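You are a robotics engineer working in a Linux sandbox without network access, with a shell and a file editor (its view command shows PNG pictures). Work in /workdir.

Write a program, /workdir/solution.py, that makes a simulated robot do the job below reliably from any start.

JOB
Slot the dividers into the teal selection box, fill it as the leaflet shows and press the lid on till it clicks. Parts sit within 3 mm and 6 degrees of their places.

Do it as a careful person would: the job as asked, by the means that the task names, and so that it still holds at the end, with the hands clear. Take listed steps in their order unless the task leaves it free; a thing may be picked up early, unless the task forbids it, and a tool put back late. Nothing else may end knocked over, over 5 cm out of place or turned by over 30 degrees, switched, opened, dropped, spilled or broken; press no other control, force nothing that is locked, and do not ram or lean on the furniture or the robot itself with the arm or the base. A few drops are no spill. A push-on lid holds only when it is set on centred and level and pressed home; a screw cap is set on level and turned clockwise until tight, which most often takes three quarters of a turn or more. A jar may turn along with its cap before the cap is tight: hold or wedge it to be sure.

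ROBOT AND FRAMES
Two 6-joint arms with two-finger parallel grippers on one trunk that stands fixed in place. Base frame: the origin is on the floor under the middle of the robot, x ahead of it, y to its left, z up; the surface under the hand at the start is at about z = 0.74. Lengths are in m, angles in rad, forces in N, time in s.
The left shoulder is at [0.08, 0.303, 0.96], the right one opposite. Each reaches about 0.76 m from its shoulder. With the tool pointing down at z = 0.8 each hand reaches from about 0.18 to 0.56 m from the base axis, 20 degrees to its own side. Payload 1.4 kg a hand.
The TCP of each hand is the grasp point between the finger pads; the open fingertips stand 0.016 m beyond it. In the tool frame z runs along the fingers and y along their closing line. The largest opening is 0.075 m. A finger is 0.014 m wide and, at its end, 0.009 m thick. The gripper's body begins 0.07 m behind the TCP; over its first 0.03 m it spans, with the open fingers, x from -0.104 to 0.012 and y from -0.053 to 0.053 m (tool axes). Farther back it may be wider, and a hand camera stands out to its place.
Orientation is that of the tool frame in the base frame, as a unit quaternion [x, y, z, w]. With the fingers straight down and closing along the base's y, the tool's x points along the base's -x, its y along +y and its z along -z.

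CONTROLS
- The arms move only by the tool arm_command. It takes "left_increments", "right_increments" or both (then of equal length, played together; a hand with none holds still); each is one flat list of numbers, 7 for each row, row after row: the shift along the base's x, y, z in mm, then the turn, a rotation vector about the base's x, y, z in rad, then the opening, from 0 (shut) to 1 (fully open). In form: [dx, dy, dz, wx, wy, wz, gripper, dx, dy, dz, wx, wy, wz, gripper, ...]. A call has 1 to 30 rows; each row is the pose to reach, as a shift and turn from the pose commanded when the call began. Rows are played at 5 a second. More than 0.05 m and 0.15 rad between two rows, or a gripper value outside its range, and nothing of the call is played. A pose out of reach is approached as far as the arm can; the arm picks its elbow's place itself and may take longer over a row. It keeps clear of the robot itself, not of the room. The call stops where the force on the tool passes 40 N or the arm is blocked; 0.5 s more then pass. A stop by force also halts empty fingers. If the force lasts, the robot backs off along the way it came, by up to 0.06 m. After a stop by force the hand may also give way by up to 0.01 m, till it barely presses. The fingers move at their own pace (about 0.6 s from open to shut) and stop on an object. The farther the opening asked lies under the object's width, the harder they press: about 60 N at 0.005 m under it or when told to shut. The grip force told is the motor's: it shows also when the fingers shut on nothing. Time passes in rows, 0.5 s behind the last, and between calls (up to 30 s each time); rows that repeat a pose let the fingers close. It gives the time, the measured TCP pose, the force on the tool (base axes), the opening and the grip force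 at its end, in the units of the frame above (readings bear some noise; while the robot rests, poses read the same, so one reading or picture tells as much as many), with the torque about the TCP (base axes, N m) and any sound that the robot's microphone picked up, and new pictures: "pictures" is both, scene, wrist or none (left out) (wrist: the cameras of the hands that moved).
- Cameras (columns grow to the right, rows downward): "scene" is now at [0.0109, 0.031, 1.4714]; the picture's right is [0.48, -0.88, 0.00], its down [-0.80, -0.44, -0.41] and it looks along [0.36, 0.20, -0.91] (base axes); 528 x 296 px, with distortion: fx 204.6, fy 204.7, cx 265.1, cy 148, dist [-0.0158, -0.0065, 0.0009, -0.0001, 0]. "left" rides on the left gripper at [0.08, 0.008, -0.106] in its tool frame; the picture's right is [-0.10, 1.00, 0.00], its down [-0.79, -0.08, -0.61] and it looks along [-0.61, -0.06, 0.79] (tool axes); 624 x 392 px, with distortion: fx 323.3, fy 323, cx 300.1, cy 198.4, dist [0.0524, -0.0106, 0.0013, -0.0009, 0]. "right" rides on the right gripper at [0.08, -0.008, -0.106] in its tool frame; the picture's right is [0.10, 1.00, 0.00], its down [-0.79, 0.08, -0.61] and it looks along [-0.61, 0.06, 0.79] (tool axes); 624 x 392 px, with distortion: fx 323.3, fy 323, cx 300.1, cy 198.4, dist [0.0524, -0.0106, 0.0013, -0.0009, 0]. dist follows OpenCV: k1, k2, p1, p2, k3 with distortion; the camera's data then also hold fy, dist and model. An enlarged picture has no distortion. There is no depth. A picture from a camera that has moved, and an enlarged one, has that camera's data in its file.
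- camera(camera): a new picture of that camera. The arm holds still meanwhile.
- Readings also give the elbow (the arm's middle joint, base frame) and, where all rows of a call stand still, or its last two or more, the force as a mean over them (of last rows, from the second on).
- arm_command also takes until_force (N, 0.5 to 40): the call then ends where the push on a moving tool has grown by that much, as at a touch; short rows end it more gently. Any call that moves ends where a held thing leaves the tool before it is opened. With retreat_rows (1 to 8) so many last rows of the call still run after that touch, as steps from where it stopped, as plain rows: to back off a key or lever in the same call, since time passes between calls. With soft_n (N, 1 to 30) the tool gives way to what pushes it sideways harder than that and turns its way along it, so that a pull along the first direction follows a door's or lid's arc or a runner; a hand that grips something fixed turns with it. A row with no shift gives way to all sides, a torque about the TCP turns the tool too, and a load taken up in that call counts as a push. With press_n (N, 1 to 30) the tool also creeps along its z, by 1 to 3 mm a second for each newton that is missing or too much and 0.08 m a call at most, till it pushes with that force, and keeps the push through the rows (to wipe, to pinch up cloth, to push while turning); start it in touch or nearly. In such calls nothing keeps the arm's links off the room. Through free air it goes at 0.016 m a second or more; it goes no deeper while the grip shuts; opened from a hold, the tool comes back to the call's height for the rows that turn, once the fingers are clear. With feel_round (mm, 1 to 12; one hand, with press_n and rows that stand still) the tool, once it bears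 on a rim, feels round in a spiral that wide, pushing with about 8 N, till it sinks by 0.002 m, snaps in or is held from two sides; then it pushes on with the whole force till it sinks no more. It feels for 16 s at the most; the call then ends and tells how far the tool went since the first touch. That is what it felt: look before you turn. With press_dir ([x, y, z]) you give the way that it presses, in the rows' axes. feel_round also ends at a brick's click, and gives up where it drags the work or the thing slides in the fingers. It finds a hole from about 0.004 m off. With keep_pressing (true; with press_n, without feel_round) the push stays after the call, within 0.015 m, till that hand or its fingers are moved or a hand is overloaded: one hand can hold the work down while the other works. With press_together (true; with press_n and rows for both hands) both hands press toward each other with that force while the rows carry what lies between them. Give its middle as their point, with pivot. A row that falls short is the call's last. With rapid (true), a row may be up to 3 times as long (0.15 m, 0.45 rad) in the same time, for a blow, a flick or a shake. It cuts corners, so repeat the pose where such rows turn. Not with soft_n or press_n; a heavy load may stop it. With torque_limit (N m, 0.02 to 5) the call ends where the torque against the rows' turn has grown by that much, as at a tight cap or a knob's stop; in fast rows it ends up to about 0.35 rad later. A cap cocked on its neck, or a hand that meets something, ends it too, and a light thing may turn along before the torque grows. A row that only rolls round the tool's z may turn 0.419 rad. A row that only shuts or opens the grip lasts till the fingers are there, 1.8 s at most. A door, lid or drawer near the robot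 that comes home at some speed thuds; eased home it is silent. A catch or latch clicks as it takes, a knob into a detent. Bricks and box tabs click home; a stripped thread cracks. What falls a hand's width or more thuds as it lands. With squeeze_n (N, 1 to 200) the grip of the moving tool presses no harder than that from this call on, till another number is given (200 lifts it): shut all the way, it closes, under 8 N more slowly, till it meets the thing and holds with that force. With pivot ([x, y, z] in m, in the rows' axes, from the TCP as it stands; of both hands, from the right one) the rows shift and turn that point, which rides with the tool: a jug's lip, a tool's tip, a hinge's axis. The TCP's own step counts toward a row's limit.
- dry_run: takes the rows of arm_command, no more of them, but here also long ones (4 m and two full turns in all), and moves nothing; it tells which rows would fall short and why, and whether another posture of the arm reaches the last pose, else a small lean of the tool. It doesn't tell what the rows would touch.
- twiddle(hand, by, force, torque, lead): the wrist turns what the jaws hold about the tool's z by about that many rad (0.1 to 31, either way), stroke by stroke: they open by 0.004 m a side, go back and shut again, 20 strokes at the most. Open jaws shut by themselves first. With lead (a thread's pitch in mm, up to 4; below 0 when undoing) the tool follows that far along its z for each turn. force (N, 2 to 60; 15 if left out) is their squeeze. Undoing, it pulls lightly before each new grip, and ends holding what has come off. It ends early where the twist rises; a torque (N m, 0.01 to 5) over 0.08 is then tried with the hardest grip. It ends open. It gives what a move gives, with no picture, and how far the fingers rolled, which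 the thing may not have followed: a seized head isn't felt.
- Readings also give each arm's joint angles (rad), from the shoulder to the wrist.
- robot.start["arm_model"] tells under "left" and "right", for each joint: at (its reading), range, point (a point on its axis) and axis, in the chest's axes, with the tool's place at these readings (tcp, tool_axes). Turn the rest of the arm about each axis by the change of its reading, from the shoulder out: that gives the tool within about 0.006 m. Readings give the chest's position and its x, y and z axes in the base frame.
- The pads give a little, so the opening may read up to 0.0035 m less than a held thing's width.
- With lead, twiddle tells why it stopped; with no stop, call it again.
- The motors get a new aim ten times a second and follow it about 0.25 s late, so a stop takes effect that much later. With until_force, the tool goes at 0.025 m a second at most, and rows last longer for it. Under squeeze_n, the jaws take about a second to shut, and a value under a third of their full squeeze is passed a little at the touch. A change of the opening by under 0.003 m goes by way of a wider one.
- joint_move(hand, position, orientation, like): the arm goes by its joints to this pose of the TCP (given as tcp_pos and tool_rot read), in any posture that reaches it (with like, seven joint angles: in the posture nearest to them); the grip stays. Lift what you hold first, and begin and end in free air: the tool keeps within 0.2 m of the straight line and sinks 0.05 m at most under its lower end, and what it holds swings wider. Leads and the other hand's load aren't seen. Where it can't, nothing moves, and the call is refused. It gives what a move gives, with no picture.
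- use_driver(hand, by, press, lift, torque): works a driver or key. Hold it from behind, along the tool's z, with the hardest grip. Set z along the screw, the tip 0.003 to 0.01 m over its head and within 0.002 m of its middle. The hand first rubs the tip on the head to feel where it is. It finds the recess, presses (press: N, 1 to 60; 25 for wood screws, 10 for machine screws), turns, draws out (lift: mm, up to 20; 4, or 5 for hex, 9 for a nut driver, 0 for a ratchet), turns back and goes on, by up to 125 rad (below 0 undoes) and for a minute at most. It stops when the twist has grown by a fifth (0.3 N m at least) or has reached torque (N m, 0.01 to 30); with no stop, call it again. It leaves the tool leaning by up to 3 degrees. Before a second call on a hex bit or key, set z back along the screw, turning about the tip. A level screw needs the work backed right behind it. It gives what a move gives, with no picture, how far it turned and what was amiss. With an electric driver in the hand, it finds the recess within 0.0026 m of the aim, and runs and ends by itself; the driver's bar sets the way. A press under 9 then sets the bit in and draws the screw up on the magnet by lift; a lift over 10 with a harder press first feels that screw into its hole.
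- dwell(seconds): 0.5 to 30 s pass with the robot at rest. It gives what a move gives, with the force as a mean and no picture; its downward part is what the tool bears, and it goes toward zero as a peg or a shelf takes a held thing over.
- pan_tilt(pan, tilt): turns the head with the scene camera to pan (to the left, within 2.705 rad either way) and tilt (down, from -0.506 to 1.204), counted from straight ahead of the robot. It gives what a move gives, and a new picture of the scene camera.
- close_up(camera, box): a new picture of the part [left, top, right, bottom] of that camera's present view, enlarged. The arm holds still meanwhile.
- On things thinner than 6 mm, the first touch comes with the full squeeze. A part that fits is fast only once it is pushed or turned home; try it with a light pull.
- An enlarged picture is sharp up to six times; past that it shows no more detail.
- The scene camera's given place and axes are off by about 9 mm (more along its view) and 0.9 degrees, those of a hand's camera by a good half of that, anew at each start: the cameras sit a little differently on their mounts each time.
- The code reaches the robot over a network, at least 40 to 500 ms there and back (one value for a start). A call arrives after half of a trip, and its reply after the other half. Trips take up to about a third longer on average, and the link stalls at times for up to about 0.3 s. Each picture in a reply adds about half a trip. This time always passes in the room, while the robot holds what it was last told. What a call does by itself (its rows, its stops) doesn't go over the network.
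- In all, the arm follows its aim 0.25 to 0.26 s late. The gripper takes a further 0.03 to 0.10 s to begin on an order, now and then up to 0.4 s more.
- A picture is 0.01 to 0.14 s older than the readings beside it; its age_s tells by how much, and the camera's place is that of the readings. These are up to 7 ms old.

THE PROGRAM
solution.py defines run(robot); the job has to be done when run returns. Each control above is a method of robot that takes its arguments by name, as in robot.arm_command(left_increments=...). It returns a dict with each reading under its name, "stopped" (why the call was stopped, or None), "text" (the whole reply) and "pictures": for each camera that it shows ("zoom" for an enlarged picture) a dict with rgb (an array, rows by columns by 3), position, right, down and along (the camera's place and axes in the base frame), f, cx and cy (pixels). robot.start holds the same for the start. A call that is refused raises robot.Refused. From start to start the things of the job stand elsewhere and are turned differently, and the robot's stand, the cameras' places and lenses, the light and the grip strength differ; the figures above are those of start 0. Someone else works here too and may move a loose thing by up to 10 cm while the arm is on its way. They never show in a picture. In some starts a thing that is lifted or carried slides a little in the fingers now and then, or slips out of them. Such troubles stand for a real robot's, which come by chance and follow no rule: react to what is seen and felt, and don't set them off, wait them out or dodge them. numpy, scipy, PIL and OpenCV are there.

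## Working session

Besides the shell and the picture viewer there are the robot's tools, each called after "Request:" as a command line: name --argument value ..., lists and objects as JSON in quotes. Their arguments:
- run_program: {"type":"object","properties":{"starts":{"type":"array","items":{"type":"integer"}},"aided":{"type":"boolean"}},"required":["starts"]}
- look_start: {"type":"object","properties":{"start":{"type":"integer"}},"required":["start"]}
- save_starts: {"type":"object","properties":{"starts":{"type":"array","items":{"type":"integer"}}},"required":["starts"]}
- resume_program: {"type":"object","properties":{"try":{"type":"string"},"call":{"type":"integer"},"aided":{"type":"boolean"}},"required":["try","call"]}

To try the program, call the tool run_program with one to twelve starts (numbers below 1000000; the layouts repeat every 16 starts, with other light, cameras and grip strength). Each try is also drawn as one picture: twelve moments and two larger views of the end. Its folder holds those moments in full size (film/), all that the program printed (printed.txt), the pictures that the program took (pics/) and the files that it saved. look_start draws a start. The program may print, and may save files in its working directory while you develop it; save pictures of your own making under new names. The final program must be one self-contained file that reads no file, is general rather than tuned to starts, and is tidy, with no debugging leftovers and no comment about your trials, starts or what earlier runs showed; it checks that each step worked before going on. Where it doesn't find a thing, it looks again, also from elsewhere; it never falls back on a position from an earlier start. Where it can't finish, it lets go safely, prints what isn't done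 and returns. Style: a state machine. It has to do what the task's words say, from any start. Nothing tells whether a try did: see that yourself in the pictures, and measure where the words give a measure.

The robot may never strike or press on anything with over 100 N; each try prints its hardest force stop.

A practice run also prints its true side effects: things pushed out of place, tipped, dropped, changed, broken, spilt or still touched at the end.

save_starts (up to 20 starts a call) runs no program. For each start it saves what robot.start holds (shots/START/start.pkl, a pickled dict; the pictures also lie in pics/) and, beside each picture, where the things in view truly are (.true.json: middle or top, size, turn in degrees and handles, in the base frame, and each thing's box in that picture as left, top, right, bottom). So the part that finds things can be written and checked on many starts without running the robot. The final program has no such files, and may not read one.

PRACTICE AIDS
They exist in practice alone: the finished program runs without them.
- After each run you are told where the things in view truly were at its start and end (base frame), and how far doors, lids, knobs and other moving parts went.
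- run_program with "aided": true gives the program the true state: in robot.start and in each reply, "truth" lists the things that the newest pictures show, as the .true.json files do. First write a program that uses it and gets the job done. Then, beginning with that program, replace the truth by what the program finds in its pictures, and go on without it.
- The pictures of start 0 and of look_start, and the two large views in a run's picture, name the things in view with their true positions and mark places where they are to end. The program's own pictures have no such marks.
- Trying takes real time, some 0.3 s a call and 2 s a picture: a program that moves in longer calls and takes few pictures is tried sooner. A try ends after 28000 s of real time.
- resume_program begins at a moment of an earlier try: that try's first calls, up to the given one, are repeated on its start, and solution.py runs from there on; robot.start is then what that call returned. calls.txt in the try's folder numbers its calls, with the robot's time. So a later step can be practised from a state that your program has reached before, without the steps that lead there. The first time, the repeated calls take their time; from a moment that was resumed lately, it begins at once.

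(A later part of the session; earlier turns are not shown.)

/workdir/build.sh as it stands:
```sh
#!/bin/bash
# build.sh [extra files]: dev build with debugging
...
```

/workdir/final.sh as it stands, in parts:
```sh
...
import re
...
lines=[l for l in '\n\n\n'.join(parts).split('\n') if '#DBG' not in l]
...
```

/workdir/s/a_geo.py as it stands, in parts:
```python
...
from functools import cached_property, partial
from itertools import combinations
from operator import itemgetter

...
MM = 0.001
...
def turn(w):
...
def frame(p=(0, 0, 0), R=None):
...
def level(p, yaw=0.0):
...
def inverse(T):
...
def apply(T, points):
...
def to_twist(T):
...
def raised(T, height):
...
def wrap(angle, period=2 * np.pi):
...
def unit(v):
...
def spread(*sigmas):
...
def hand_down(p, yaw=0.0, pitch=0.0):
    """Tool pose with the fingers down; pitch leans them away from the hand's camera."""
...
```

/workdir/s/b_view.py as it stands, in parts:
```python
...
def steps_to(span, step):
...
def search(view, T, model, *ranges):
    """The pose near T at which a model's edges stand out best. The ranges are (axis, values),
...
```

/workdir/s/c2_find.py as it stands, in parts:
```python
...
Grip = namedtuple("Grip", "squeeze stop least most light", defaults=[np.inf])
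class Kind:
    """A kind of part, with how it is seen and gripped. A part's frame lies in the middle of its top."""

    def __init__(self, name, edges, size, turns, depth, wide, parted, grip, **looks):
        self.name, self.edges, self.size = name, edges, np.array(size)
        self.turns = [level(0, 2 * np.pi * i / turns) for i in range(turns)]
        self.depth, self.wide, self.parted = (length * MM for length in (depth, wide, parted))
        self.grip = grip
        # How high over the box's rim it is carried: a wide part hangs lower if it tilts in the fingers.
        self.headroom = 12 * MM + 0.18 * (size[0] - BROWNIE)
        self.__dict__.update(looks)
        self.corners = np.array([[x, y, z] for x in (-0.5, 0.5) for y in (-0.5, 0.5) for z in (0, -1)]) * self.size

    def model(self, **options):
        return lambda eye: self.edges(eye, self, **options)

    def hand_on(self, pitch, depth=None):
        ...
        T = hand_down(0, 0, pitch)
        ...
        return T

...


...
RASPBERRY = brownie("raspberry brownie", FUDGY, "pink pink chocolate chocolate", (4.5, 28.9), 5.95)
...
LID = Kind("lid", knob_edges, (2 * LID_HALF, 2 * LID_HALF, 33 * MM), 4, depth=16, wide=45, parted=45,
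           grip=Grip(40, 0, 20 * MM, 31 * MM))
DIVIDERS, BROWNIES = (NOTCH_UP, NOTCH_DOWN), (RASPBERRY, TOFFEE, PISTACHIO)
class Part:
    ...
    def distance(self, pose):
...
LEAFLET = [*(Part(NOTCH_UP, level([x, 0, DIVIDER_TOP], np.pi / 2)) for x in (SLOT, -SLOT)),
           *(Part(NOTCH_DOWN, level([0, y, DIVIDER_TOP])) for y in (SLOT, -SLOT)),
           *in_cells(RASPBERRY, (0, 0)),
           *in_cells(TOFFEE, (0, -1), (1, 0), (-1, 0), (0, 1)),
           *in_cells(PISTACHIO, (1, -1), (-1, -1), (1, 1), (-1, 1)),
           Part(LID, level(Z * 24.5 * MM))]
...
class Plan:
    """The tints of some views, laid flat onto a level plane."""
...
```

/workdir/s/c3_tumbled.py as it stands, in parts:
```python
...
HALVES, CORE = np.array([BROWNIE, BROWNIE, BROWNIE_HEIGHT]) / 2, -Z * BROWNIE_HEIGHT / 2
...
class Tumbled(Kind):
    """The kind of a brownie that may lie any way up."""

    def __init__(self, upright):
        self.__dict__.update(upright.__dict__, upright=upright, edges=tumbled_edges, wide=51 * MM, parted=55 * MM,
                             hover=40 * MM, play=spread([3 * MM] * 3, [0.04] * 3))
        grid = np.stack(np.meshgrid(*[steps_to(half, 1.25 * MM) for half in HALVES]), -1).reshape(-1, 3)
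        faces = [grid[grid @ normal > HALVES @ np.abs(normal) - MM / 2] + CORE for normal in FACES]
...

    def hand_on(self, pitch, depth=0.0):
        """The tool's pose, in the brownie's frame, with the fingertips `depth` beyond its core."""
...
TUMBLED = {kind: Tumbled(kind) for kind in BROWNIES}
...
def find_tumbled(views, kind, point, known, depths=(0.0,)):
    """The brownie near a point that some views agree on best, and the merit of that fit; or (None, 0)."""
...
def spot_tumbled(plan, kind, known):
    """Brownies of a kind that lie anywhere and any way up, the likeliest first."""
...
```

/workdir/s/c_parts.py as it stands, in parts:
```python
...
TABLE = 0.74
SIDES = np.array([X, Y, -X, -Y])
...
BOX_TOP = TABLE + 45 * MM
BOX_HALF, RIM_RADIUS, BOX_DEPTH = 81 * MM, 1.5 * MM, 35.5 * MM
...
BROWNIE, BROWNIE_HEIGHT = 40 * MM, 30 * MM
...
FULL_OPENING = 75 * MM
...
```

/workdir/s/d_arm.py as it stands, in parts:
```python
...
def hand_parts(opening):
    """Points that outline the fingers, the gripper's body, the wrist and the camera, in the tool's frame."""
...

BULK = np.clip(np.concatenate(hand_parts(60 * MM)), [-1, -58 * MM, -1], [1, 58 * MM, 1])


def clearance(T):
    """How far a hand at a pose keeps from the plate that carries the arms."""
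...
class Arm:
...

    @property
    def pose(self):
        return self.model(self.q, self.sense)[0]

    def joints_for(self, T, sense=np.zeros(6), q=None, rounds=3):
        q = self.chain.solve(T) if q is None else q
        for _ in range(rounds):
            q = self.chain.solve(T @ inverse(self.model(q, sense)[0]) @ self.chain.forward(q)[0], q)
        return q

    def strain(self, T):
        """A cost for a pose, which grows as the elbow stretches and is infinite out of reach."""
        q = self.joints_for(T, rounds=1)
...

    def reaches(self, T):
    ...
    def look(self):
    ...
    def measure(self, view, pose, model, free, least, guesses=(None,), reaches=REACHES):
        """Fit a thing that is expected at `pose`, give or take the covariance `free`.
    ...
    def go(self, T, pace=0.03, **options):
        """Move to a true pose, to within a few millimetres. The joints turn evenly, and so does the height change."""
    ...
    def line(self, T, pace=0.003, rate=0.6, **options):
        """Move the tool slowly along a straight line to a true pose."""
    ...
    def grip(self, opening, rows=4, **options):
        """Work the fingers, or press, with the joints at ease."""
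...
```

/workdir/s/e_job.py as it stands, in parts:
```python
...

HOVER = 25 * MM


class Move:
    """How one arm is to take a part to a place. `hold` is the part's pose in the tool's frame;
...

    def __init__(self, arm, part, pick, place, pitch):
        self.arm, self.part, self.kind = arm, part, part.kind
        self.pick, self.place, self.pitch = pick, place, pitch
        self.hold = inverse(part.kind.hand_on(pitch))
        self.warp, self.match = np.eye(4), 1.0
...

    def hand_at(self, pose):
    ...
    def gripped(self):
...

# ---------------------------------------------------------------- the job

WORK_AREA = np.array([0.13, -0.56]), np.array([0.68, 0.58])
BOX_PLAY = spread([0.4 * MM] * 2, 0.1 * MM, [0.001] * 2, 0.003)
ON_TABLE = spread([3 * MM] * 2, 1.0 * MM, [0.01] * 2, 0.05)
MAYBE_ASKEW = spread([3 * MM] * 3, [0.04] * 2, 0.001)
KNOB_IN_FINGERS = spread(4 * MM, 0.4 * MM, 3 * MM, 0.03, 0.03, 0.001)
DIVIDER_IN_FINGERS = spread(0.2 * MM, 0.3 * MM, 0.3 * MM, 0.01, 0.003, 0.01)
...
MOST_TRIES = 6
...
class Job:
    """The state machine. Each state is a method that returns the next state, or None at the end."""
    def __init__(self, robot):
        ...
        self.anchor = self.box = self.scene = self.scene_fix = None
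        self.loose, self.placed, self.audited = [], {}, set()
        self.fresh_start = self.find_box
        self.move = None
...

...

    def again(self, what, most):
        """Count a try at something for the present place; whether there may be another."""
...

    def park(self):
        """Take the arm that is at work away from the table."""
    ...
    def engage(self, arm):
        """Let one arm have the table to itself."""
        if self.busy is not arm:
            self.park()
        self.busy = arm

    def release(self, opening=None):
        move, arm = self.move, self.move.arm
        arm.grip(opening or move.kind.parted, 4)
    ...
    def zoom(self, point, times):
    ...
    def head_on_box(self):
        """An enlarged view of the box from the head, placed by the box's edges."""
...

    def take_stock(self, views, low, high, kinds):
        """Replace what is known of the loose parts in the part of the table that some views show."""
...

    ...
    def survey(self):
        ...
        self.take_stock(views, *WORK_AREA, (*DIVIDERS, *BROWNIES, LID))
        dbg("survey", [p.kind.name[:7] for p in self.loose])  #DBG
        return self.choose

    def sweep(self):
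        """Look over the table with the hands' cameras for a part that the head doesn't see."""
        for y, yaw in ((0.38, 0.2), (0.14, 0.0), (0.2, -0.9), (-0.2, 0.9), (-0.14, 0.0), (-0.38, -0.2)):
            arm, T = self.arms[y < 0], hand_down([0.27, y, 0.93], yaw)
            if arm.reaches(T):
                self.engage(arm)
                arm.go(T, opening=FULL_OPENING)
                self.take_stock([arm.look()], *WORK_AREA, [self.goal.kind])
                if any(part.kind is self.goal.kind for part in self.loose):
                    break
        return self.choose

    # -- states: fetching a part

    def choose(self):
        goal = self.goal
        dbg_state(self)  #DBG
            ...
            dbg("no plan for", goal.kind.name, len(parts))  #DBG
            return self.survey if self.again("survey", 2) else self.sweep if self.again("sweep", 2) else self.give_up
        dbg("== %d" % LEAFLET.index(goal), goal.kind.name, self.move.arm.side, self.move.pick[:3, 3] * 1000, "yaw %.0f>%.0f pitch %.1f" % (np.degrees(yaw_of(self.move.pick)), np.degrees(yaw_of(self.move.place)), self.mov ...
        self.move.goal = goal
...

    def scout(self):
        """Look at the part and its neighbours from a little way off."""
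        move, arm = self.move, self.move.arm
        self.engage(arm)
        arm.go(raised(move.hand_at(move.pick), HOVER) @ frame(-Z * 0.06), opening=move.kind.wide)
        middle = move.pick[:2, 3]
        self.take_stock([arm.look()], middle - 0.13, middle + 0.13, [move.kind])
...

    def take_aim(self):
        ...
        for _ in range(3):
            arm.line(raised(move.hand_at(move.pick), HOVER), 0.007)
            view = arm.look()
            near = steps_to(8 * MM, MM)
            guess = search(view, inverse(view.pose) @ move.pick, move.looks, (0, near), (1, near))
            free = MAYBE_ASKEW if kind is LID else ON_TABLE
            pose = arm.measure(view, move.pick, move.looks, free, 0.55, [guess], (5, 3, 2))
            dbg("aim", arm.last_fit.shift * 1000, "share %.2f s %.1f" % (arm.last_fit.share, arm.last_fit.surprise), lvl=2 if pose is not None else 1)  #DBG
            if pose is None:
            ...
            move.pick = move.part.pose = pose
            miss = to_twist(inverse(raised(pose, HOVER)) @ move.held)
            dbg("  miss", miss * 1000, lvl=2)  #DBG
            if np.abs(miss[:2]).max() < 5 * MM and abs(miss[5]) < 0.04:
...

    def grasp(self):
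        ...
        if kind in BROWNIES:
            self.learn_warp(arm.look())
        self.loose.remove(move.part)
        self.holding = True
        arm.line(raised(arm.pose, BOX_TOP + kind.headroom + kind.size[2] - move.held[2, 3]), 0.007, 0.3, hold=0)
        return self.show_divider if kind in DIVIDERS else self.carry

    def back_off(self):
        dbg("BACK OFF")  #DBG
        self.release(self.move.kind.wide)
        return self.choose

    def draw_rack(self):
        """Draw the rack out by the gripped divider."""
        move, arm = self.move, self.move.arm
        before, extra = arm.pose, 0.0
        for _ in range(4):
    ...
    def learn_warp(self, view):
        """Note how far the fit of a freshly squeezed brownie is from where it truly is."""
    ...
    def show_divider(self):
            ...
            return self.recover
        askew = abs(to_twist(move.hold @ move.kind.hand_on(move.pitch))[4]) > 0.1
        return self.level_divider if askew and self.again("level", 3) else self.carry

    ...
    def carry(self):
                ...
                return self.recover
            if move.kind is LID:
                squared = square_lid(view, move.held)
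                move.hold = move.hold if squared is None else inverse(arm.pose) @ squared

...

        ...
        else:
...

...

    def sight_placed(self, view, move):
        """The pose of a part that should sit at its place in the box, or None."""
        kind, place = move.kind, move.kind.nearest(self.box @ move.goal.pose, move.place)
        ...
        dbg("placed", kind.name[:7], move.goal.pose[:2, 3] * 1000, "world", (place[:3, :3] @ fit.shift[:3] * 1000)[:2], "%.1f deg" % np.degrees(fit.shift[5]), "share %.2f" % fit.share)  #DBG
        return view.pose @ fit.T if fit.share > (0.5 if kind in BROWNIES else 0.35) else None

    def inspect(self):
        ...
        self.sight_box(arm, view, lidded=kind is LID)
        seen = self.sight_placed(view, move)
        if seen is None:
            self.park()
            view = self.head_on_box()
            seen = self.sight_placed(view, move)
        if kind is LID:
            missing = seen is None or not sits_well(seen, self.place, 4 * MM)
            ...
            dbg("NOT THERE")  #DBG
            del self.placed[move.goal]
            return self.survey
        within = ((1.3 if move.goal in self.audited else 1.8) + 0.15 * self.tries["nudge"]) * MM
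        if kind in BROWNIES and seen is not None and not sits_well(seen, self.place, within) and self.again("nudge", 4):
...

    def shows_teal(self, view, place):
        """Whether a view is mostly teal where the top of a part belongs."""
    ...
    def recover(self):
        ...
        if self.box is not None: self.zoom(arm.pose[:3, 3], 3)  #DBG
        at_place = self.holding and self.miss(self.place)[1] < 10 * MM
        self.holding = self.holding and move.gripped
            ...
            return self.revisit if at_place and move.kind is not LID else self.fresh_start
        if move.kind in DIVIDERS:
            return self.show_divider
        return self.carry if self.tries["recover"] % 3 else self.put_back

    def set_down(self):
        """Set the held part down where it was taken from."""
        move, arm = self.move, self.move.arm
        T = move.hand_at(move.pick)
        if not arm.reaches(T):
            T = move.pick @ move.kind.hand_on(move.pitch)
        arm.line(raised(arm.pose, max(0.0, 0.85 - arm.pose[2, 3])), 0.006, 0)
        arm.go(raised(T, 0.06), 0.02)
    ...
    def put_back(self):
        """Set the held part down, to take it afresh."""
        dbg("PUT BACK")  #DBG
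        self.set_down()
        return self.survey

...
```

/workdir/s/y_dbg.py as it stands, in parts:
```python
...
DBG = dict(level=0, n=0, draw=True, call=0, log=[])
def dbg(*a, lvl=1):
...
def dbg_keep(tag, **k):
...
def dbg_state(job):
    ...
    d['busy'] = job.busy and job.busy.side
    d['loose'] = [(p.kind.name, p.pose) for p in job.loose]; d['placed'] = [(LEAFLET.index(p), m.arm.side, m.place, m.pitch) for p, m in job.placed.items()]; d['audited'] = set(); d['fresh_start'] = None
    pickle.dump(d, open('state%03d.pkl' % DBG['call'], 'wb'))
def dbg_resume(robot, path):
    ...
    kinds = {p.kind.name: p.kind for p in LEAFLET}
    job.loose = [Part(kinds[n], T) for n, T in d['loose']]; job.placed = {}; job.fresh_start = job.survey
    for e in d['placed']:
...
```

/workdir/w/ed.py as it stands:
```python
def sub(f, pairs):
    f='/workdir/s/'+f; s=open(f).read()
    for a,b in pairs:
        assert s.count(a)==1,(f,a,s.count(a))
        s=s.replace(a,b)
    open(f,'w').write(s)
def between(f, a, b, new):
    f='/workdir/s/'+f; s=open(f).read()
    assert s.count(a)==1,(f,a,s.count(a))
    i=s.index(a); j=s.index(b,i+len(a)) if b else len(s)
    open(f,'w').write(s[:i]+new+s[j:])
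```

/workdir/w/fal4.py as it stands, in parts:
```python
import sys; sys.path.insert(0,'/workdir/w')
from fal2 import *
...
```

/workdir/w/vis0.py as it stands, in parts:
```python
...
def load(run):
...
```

View /tmp/f0.png

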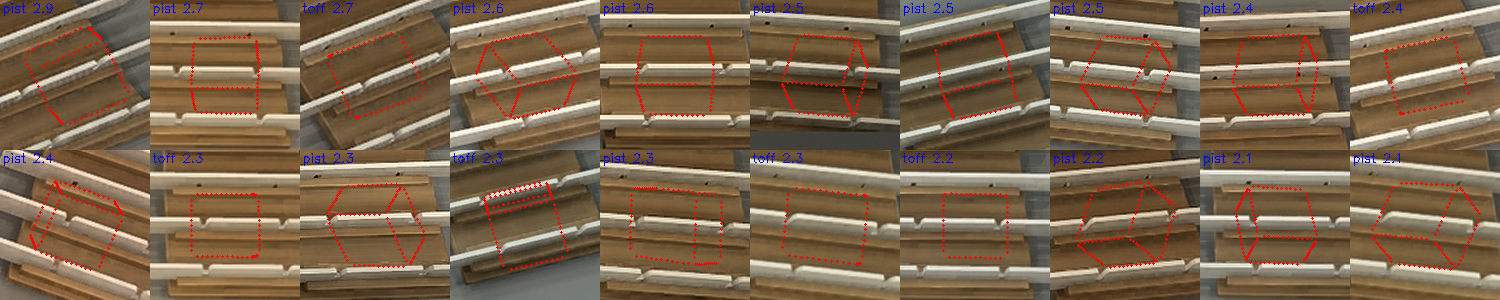

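```bash
cd /workdir && python3 - <<'E'
import sys; sys.path.insert(0,'/workdir/w')
from ed import *
sub('c2_find.py',[('''    """A kind of part, with how it is seen and gripped. A part's frame lies in the middle of its top."""

''','''    """A kind of part, with how it is seen and gripped. A part's frame lies in the middle of its top."""

    # How far over its grip the hand takes aim, and how freely the part may lie by then.
    hover, play = 25 * MM, spread([3 * MM] * 2, 1.0 * MM, [0.01] * 2, 0.05)

'''),
("           grip=Grip(40, 0, 20 * MM, 31 * MM))","           grip=Grip(40, 0, 20 * MM, 31 * MM), play=spread([3 * MM] * 3, [0.04] * 2, 0.001))")])
sub('c3_tumbled.py',[("""edges=tumbled_edges, wide=51 * MM, parted=55 * MM,
                             hover=40 * MM, play=spread([3 * MM] * 3, [0.04] * 3))
""","""edges=tumbled_edges, wide=51 * MM)
"""),
('''    """The kind of a brownie that may lie any way up."""

''','''    """The kind of a brownie that may lie any way up."""

    hover, play = 40 * MM, spread([3 * MM] * 3, [0.04] * 3)

''')])
sub('e_job.py',[("HOVER = 25 * MM\n\n\n",""),
("""    @property
    def held(self):""",'''    def over_pick(self):
        """The part's pose with the hand at its aiming height, from where the fingers come down along its sides."""
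        return frame(unit(Z - self.pick[2, 1] * self.pick[:3, 1]) * self.kind.hover) @ self.pick

    @property
    def held(self):'''),
("""ON_TABLE = spread([3 * MM] * 2, 1.0 * MM, [0.01] * 2, 0.05)
MAYBE_ASKEW = spread([3 * MM] * 3, [0.04] * 2, 0.001)
""",""),
("""

# ---------------------------------------------------------------- the job
""",'''

def blocks_of(box, parts):
    """What a hand must keep above, as poses of top faces with their sizes: the jig, the box's walls and some parts."""
    walls = [(box @ level(normal * (BOX_HALF - RIM_RADIUS), np.pi / 2 * normal[1]), (2 * RIM_RADIUS, 2 * BOX_HALF))
             for normal in SIDES]
    return [(raised(box, -25 * MM), (0.21, 0.21)), *walls, *((part.pose, part.kind.size[:2]) for part in parts)]


def crampedness(hand, blocks):
    """A cost for a hand's pose, which grows as it nears the blocks or the table and fast once it touches them."""
    points = apply(hand, HAND_SKIN)
    points = points[points[:, 2] < BOX_TOP + 10 * MM]
    floor = TABLE + 6 * MM + np.clip(0.5 * (np.linalg.norm(points - hand[:3, 3], axis=1) - 50 * MM), 0, 25 * MM)
    for pose, size in blocks:
        over = np.all(np.abs(apply(inverse(pose), points)[:, :2]) < np.divide(size, 2) + 2 * MM, 1)
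        floor[over] = np.maximum(floor[over], pose[2, 3])
    gap = np.min(points[:, 2] - floor, initial=1.0)
    return 50 * max(0.0, 6 * MM - gap) + 500 * max(0.0, -gap)


def plan_righting(arms, part, spots, blocks):
    """A move that sets a fallen brownie down on one of some spots, upright or a quarter turn nearer to it; or None."""
    kind, pitches, best = part.kind, steps_to(0.7, 0.1), (np.inf, None)
    for arm in arms:
        def effort(hand):
            strain = arm.strain(hand)
            return strain if strain == np.inf else max(strain, arm.strain(raised(hand, 0.06))) + crampedness(hand, blocks)

        ends = {}
        for pitch in pitches:
            stands = [level(spot + Z * BROWNIE_HEIGHT, yaw) for spot in spots for yaw in steps_to(2, 0.4)]
            ends[pitch] = min(((effort(T @ kind.hand_on(pitch)), T) for T in stands), key=itemgetter(0))
        for pick in (part.pose @ T for T in kind.turns if abs((part.pose @ T)[2, 1]) < 0.7):
            lying = np.arctan2(-pick[2, 0], pick[2, 2])
            for pitch, depth in product(pitches, np.array([0, -5, -9]) * MM):
                hand = kind.hand_on(lying + pitch, depth)
                cost = effort(pick @ hand) - 50 * depth + abs(pick[2, 1]) + 0.3 * pitch ** 2
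                for end, (end_cost, stand) in ends.items():
                    tilt = wrap(lying + pitch - end)
                    lean = abs(wrap(tilt, np.pi / 2))
                    total = cost + end_cost + 0.3 * end ** 2 + 2 * round(abs(tilt) / (np.pi / 2)) + 8 * lean ** 3 + lean
                    if total < best[0] and lean < 0.5:
                        place = stand @ frame(CORE, turn(Y * tilt)) @ frame(-CORE)
                        sunk = stand[2, 3] - BROWNIE_HEIGHT - apply(place, kind.corners)[:, 2].min()
                        best = (total, Move(arm, part, pick, raised(place, sunk + MM), lying + pitch, depth))
                        DBG['plan'] = 'cost %.1f lying %.2f pitch %.1f>%.1f tilt %.2f depth %d pick %.1f end %.1f roll %.2f' % (total, lying, pitch, end, tilt, depth * 1000, cost, end_cost, pick[2, 1])  #DBG
    return best[1]


def plan_looks(arms, point):
    """An arm, and two poses from which its camera sees a point from different sides."""
    def vantages(arm):
        leaning = ([hand_down(point, yaw, pitch) @ frame(-Z * 0.09) for pitch in (0, 0.25, 0.5)] for yaw in steps_to(1.2, 0.4))
        return [T for poses in leaning for T in islice(filter(arm.reaches, poses), 1)]

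    arm, poses = max(((arm, vantages(arm)) for arm in arms), key=lambda choice: len(choice[1]))
    return arm, poses[:1] + poses[1:][-1:]


# ---------------------------------------------------------------- the job
'''),
("def __init__(self, arm, part, pick, place, pitch):","def __init__(self, arm, part, pick, place, pitch, *depth):"),
("self.hold = inverse(part.kind.hand_on(pitch))","self.hold = inverse(part.kind.hand_on(pitch, *depth))"),
("        self.loose, self.placed, self.audited = [], {}, set()\n","        self.loose, self.placed, self.audited, self.vacant = [], {}, set(), []\n"),
('''    def again(self, what, most):''','''    @property
    def unaccounted(self):
        """The kinds of brownie of which some are neither placed nor known to lie about."""
        wanted = Counter(place.kind for place in LEAFLET if place not in self.placed and place.kind in BROWNIES)
        return list(wanted - Counter(part.kind for part in self.loose))

    def known(self, kinds=(*DIVIDERS, *BROWNIES, LID), but=None):
        """The loose and the placed parts of some kinds."""
        placed = [Part(place.kind, self.box @ place.pose) for place in self.placed if place is not but]
        return [part for part in self.loose + placed if part.kind in kinds]

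    def again(self, what, most):'''),
('''    def take_stock(self''','''    def head_on_table(self):
        self.park()
        shift = np.array([30, 70, 0]) * MM * (0, 1, -1)[self.tries["search"] % 3]
        return [self.zoom(shift + [x, y, TABLE], 4) for x in (0.28, 0.5) for y in (-0.35, -0.11, 0.13, 0.39)]

    def sight_tumbled(self, kind, pose, but=None):
        """Look from two sides for a brownie that lies any way up near a pose. Returns it, or None."""
        point = apply(pose, CORE)
        arm, vantages = plan_looks(self.arms, point)
        self.engage(arm)
        views = []
        for T in vantages:
            arm.go(T, opening=FULL_OPENING)
            views.append(arm.look())
        part, merit = find_tumbled(views, kind, point, self.known(BROWNIES, but), (-0.02, 0, 0.02))
        dbg_keep('tumbled', kind=kind.name, point=point, views=[(v.picture, v.pose, v.hidden) for v in views])  #DBG
        return part if merit > 1 else None

    def take_stock(self'''),
('''        self.park()
        shift = np.array([30, 70, 0]) * MM * (0, 1, -1)[self.tries["survey"] % 3]
        views = [self.zoom(shift + [x, y, TABLE], 4) for x in (0.28, 0.5) for y in (-0.35, -0.11, 0.13, 0.39)]
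        self.loose = []
''','''        views, self.loose = self.head_on_table(), []
'''),
('''in self.loose])  #DBG
        return self.choose

''','''in self.loose])  #DBG
        return self.seek_fallen if self.vacant and self.unaccounted else self.choose

    def seek_fallen(self):
        """Look between the tray and the box, and in the box, for a brownie that has fallen over."""
        if not self.again("fallen", 2 * MOST_TRIES):
            return self.choose
        known = self.known(BROWNIES)
        ends = np.array([self.box[:3, 3], *self.vacant, *(part.pose[:3, 3] for part in known)])[:, :2]
        plan = Plan(self.head_on_table(), TABLE + 28 * MM, ends.min(0) - 0.11, ends.max(0) + 0.11)
        for kind in self.unaccounted:
            for lead in spot_tumbled(plan, TUMBLED[kind], known)[:3]:
                part = self.sight_tumbled(lead.kind, lead.pose)
                if part is not None:
                    self.loose.append(part)
                    return self.choose_righting
        return self.choose

'''),
('''            return self.survey if self.again("survey", 2) else self.sweep if self.again("sweep", 2) else self.give_up
''','''            searches = (self.survey, self.seek_fallen, self.survey, self.sweep, self.seek_fallen, self.sweep)
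            return searches[self.tries["search"] - 1] if self.again("search", len(searches)) else self.give_up
'''),
('''    def scout(self):
        """Look at the part and its neighbours from a little way off."""
        move, arm = self.move, self.move.arm
        self.engage(arm)
        arm.go(raised(move.hand_at(move.pick), HOVER) @ frame(-Z * 0.06), opening=move.kind.wide)
''','''    def choose_righting(self):
        """Plan to bring the fallen brownie to a place on the tray that another has left."""
        part = self.loose[-1]
        free = [spot for spot in self.vacant if all(other.distance(frame(spot)) > 52 * MM for other in self.known(BROWNIES))]
        spots = sorted(free, key=lambda spot: part.distance(frame(spot)))[:3] or [np.r_[part.pose[:2, 3], TABLE + 3 * MM]]
        self.move = plan_righting(self.arms, part, spots, blocks_of(self.box, self.known()))
        dbg("== R", part.kind.name, self.move and (self.move.arm.side, DBG['plan']))  #DBG
        return self.choose if self.move is None else self.scout

    def scout(self):
        """Look at the part and its neighbours from a little way off."""
        move, arm = self.move, self.move.arm
        self.engage(arm)
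        arm.go(move.hand_at(move.over_pick()) @ frame(-Z * 0.06), opening=move.kind.wide)
        if move.righting:
            return self.take_aim
'''),
('''    @property
    def looks(self):''','''    @property
    def righting(self):
        return isinstance(self.kind, Tumbled)

    @property
    def looks(self):'''),
('''            arm.line(raised(move.hand_at(move.pick), HOVER), 0.007)
            view = arm.look()
            near = steps_to(8 * MM, MM)
            guess = search(view, inverse(view.pose) @ move.pick, move.looks, (0, near), (1, near))
            free = MAYBE_ASKEW if kind is LID else ON_TABLE
            pose = arm.measure(view, move.pick, move.looks, free, 0.55, [guess], (5, 3, 2))
''','''            arm.line(move.hand_at(move.over_pick()), 0.007)
            view = arm.look()
            flat = [(axis, steps_to(8 * MM, MM)) for axis in np.argsort(np.abs(move.pick[2, :3]))[:2]]
            guesses = [search(view, inverse(view.pose) @ move.pick, move.looks, *flat)] + [None] * move.righting
            pose = arm.measure(view, move.pick, move.looks, kind.play, 0.4 if move.righting else 0.55, guesses, (5, 3, 2))
'''),
('''            miss = to_twist(inverse(raised(pose, HOVER)) @ move.held)
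''','''            miss = np.kron(np.eye(2), pose[:3, :3]) @ to_twist(inverse(move.over_pick()) @ move.held)
'''),
('''            self.learn_warp(arm.look())
        self.loose.remove(move.part)
        self.holding = True
''','''            self.learn_warp(arm.look())
            self.vacant.append(move.pick[:3, 3] - Z * BROWNIE_HEIGHT)
        self.loose.remove(move.part)
        self.holding = True
        if move.righting:
            return self.turn_over
'''),
('''        self.release(self.move.kind.wide)
        return self.choose
''','''        self.release(self.move.kind.wide)
        return self.survey if self.move.righting else self.choose

    def turn_over(self):
        self.set_down(self.move.place)
        return self.survey
'''),
('''        at_place = self.holding and self.miss''','''        at_place = self.holding and not move.righting and self.miss'''),
('''        if move.kind in DIVIDERS:
            return self.show_divider
        return self.carry if''','''        if move.kind in DIVIDERS:
            return self.show_divider
        if move.righting:
            return self.turn_over
        return self.carry if'''),
('''    def set_down(self):
        """Set the held part down where it was taken from."""
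        move, arm = self.move, self.move.arm
        T = move.hand_at(move.pick)
        if not arm.reaches(T):
            T = move.pick @ move.kind.hand_on(move.pitch)
''','''    def set_down(self, pose):
        move, arm = self.move, self.move.arm
        T = move.hand_at(pose)
        if not arm.reaches(T):
            T = pose @ move.kind.hand_on(move.pitch)
'''),
('''        """Set the held part down, to take it afresh."""
        dbg("PUT BACK")  #DBG
        self.set_down()''','''        """Set the held part down where it was taken from, to take it afresh."""
        dbg("PUT BACK")  #DBG
        self.set_down(self.move.pick)'''),
("                self.set_down()\n","                self.set_down(self.move.pick)\n"),
# inspect
('''    def sight_placed(self, view, move):
        """The pose of a part that should sit at its place in the box, or None."""''','''    def sight_placed(self, view, move, least):
        """The pose of a part that should sit at its place in the box, or None."""'''),
("if fit.share > (0.5 if kind in BROWNIES else 0.35) else None","if fit.share > (least if kind in BROWNIES else 0.35) else None"),
('''        seen = self.sight_placed(view, move)
        if seen is None:
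            self.park()
            view = self.head_on_box()
            seen = self.sight_placed(view, move)
''','''        seen = self.sight_placed(view, move, 0.6 if self.tries["examine"] else 0.72)
        if seen is None and kind not in BROWNIES:
            self.park()
            view = self.head_on_box()
            seen = self.sight_placed(view, move, 0.5)
'''),
('''            del self.placed[move.goal]
            return self.survey
''','''            self.unplace(move.goal)
            return self.survey
        if seen is None and kind in BROWNIES and self.again("examine", 1):
            return self.examine
'''),
('''    def shows_teal(self''','''    def unplace(self, place):
        del self.placed[place]
        self.audited.discard(place)

    def examine(self):
        """See from two sides whether a brownie that looks odd sits upright on the floor of its cell."""
        move = self.move
        part = self.sight_tumbled(TUMBLED[move.kind], raised(self.place, 8 * MM), move.goal)
        if part is None or part.pose[2, 2] > 0.985 and np.linalg.norm((part.pose - self.place)[:3, 3]) < 9 * MM:
            return self.revisit
        self.unplace(move.goal)
        self.loose.append(part)
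        return self.choose_righting

    def shows_teal(self'''),
("self.sight_placed(view, move)\n                if seen is None","self.sight_placed(view, move, 0.5)\n                if seen is None"),
])
sub('a_geo.py',[("from itertools import combinations\n","from itertools import combinations, islice, product\n")])
sub('d_arm.py',[("""[1, 58 * MM, 1])
""","""[1, 58 * MM, 1])
HAND_SKIN = np.concatenate([*hand_parts(51 * MM), *(np.linspace(a, b, 7) for part in hand_parts(51 * MM)
                                                    for a, b in combinations(part[:12], 2))])
""")])
sub('y_dbg.py',[("job.placed = {}; job.fresh_start","job.placed = {}; job.__dict__.setdefault('vacant', []); job.fresh_start"),("d['loose'] = [(p.kind.name, p.pose) for p in job.loose]","d['loose'] = [(p.kind.name, p.pose) for p in job.known() if p in job.loose]")])
E
grep -n '"survey"\|"sweep"\|HOVER' s/e_job.py; ./build.sh e_job.py; python3 -c "import solution"
```

```text
389:        dbg("survey", [p.kind.name[:7] for p in self.loose])  #DBG
```

```bash
cd /workdir && python3 - <<'E'
import sys; sys.path.insert(0,'/workdir/w')
from ed import *
sub('e_job.py',[('''(0, 1, -1)[self.tries["search"] % 3]''','''(0, 1, -1)[(self.tries["search"] + 1) // 2 % 3]'''),
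('''        if not self.again("fallen", 2 * MOST_TRIES):''','''        if not (self.unaccounted and self.again("fallen", 2 * MOST_TRIES)):'''),
('''        askew = abs(to_twist(move.hold @ move.kind.hand_on(move.pitch))[4]) > 0.1
        return self.level_divider if askew and''','''        return self.level_divider if move.askew and'''),
('''    @property
    def gripped(self):''','''    @property
    def askew(self):
        """Whether the part has turned in the fingers."""
        return abs(to_twist(self.hold @ self.kind.hand_on(self.pitch))[4]) > 0.1

    @property
    def gripped(self):'''),
('''            if move.kind is LID:
                squared''','''            if move.kind in BROWNIES and move.askew:
                return self.put_back
            if move.kind is LID:
                squared'''),
])
E
cat > s/x20.py <<'E'

rng = np.random.default_rng(int(time.time() * 1000) % 100000)
_carry = Job.carry
DROPS = set(rng.choice(np.arange(4, 13), 4, replace=False).tolist())
def carry(self):
    move, arm = self.move, self.move.arm
    n = LEAFLET.index(move.goal)
    if n not in DROPS: return _carry(self)
    DROPS.discard(n)
    part = rng.uniform(0.0, 1.05)
    p = move.pick[:3, 3] * (1 - part) + self.place[:3, 3] * part + np.r_[rng.normal(0, 0.012, 2), 0]
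    p[2] = BOX_TOP + 0.05 + rng.uniform(0, 0.015)
    for _ in range(60):
        pitch = move.pitch + rng.choice([-1, 1]) * rng.uniform(0.4, 0.9)
        T = hand_down(p, rng.uniform(-1.6, 1.6), pitch)
        if -0.7 < pitch < 0.85 and arm.reaches(T): break
    else: T = arm.pose
    arm.go(T, 0.02)
    arm.grip(0.06, 5)
    dbg('DROPPED', move.kind.name, p)
    return self.recover
Job.carry = carry
E
cat > w/rs.sh <<'E'
#!/bin/bash
# rs.sh BATCH: the story of each rescue
for d in runs/$1_*; do echo "## ${d#runs/}"; grep -E "DROPPED|== R|tumbled .* 2 \[|BACK OFF|HALTED|no plan|Traceback|NOT THERE|PUT BACK|-- examine" $d/dbg.txt | tr -s ' ' | sed 's/ brownie//; s/ blondie//' | cut -c1-130; done
E
chmod +x w/rs.sh; ./build.sh e_job.py x20.py; cat > /tmp/t.py <<'E'
import sys; sys.path.insert(0,'/workdir/w')
from fal2 import *
import time
for run in ('057_start203',):
    j=load(sorted(glob.glob(f'/workdir/runs/{run}/state*.pkl'))[4])
    spots=[p.pose[:3,3]-Z*0.03 for p in j.loose if p.kind is RASPBERRY]; j.loose=[p for p in j.loose if p.kind is not RASPBERRY]
    for p,R in (([.4,.08,.755],turn(X*np.pi)),([.5,.05,.76],turn(Z*.5)@turn(X*np.pi/2)),(j.box[:3,3]+[0.052,0.052,-0.0155],turn(X*np.pi/2)),(j.box[:3,3]+[0,0,0.002],turn(Z*.5)@turn(X*.5))):
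        t=time.time(); m=plan_righting(j.arms,Part(TUMBLED[RASPBERRY],frame(p,R)@frame(-CORE)),spots,blocks_of(j.box,j.known())); print(m.arm.side,DBG['plan'],'%.1f s'%(time.time()-t))
    print([np.round(T[:3,3],2) for T in plan_looks(j.arms,np.array([.5,.05,.76]))[1]])
E
python3 /tmp/t.py; rm -f dbg.txt
```

```text
left cost 3.2 lying 3.14 pitch 0.6>-0.6 tilt -1.94 depth 0 pick 0.2 end 0.1 roll -0.00 4.8 s
left cost 2.6 lying 1.57 pitch 0.4>0.4 tilt 1.57 depth -5 pick 0.6 end 0.0 roll -0.00 4.1 s
left cost 8.1 lying 1.57 pitch 0.2>0.2 tilt 1.57 depth -9 pick 6.1 end 0.0 roll -0.00 3.7 s
right cost 0.1 lying 0.50 pitch 0.1>0.6 tilt 0.00 depth 0 pick 0.0 end 0.0 roll -0.00 5.0 s
[array([0.5, 0.1, 0.8]), array([0.5, 0. , 0.8])]
```

```bash
cd /workdir; ls; ls s w; wc -l s/*.py; cat build.sh final.sh; cat x20.py s/x20.py 2>/dev/null
```

```text
build.sh
final.sh
final_046.py
pics
res.sh
runs
s
s_bak_025
s_bak_028
s_bak_030
s_bak_035
s_bak_042
s_bak_045
s_bak_049
s_bak_056
shots
solution.py
start0
w
s:
a_geo.py
b_view.py
c2_find.py
c3_tumbled.py
c_parts.py
d_arm.py
e_job.py
x1.py
x10.py
x11.py
x12.py
x13.py
x14.py
x15.py
x16.py
x17.py
x18.py
x19.py
x2.py
x20.py
x3.py
x4.py
x5.py
x6.py
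x7.py
x8.py
x9.py
x_common.py
y_dbg.py

w:
D.pkl
D2.pkl
D3.pkl
a.png
an1.py
an2.py
arm0.py
b.png
base0.py
box0.py
cams.pkl
cl.py
dbg.txt
divs.py
ed.py
ev.sh
fal.py
fal2.py
fal3.py
fal4.py
fitb.py
fitl.py
fl.py
grips.py
hues.py
hv.py
kin0.py
knob.py
knob2.py
lg.sh
lib0.py
lint.py
m.py
mod.py
mont.py
mt.py
nud.py
ov0.png
ov1.png
rs.sh
scene.py
seg.sh
shares.py
slips.py
sq.py
sv.py
t1.py
t10.py
t11.py
t12.py
t13.py
t14.py
t2.py
t3.py
t4.py
t5.py
t6.py
tf.py
tp.py
truth1.pkl
vis0.py
    94 s/a_geo.py
   187 s/b_view.py
   353 s/c2_find.py
   124 s/c3_tumbled.py
    91 s/c_parts.py
   331 s/d_arm.py
   965 s/e_job.py
    29 s/x1.py
    17 s/x10.py
    21 s/x11.py
    26 s/x12.py
    12 s/x13.py
    45 s/x14.py
     3 s/x15.py
    22 s/x16.py
    29 s/x17.py
    14 s/x18.py
    52 s/x19.py
    36 s/x2.py
    22 s/x20.py
    18 s/x3.py
    27 s/x4.py
     9 s/x5.py
    35 s/x6.py
     8 s/x7.py
    28 s/x8.py
    23 s/x9.py
    48 s/x_common.py
    71 s/y_dbg.py
  2740 total
#!/bin/bash
# build.sh [extra files]: dev build with debugging
cd /workdir/s; cat a_geo.py b_view.py c_parts.py c2_find.py c3_tumbled.py d_arm.py y_dbg.py "$@" > ../solution.py
#!/bin/bash
# final.sh: the program without its debugging
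cd /workdir/s
python3 - <<'P'
import re
parts=[open(f).read().strip('\n') for f in ('a_geo.py','b_view.py','c_parts.py','c2_find.py','c3_tumbled.py','d_arm.py','e_job.py')]
lines=[l for l in '\n\n\n'.join(parts).split('\n') if '#DBG' not in l]
open('/workdir/solution.py','w').write('\n'.join(lines).rstrip('\n')+'\n')
P
cd /workdir; python3 w/lint.py; grep -n -i "dbg\|pickle\|open(" solution.py; wc -l solution.py

rng = np.random.default_rng(int(time.time() * 1000) % 100000)
_carry = Job.carry
DROPS = set(rng.choice(np.arange(4, 13), 4, replace=False).tolist())
def carry(self):
    move, arm = self.move, self.move.arm
    n = LEAFLET.index(move.goal)
    if n not in DROPS: return _carry(self)
    DROPS.discard(n)
    part = rng.uniform(0.0, 1.05)
    p = move.pick[:3, 3] * (1 - part) + self.place[:3, 3] * part + np.r_[rng.normal(0, 0.012, 2), 0]
    p[2] = BOX_TOP + 0.05 + rng.uniform(0, 0.015)
    for _ in range(60):
        pitch = move.pitch + rng.choice([-1, 1]) * rng.uniform(0.4, 0.9)
        T = hand_down(p, rng.uniform(-1.6, 1.6), pitch)
        if -0.7 < pitch < 0.85 and arm.reaches(T): break
    else: T = arm.pose
    arm.go(T, 0.02)
    arm.grip(0.06, 5)
    dbg('DROPPED', move.kind.name, p)
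    return self.recover
Job.carry = carry
```

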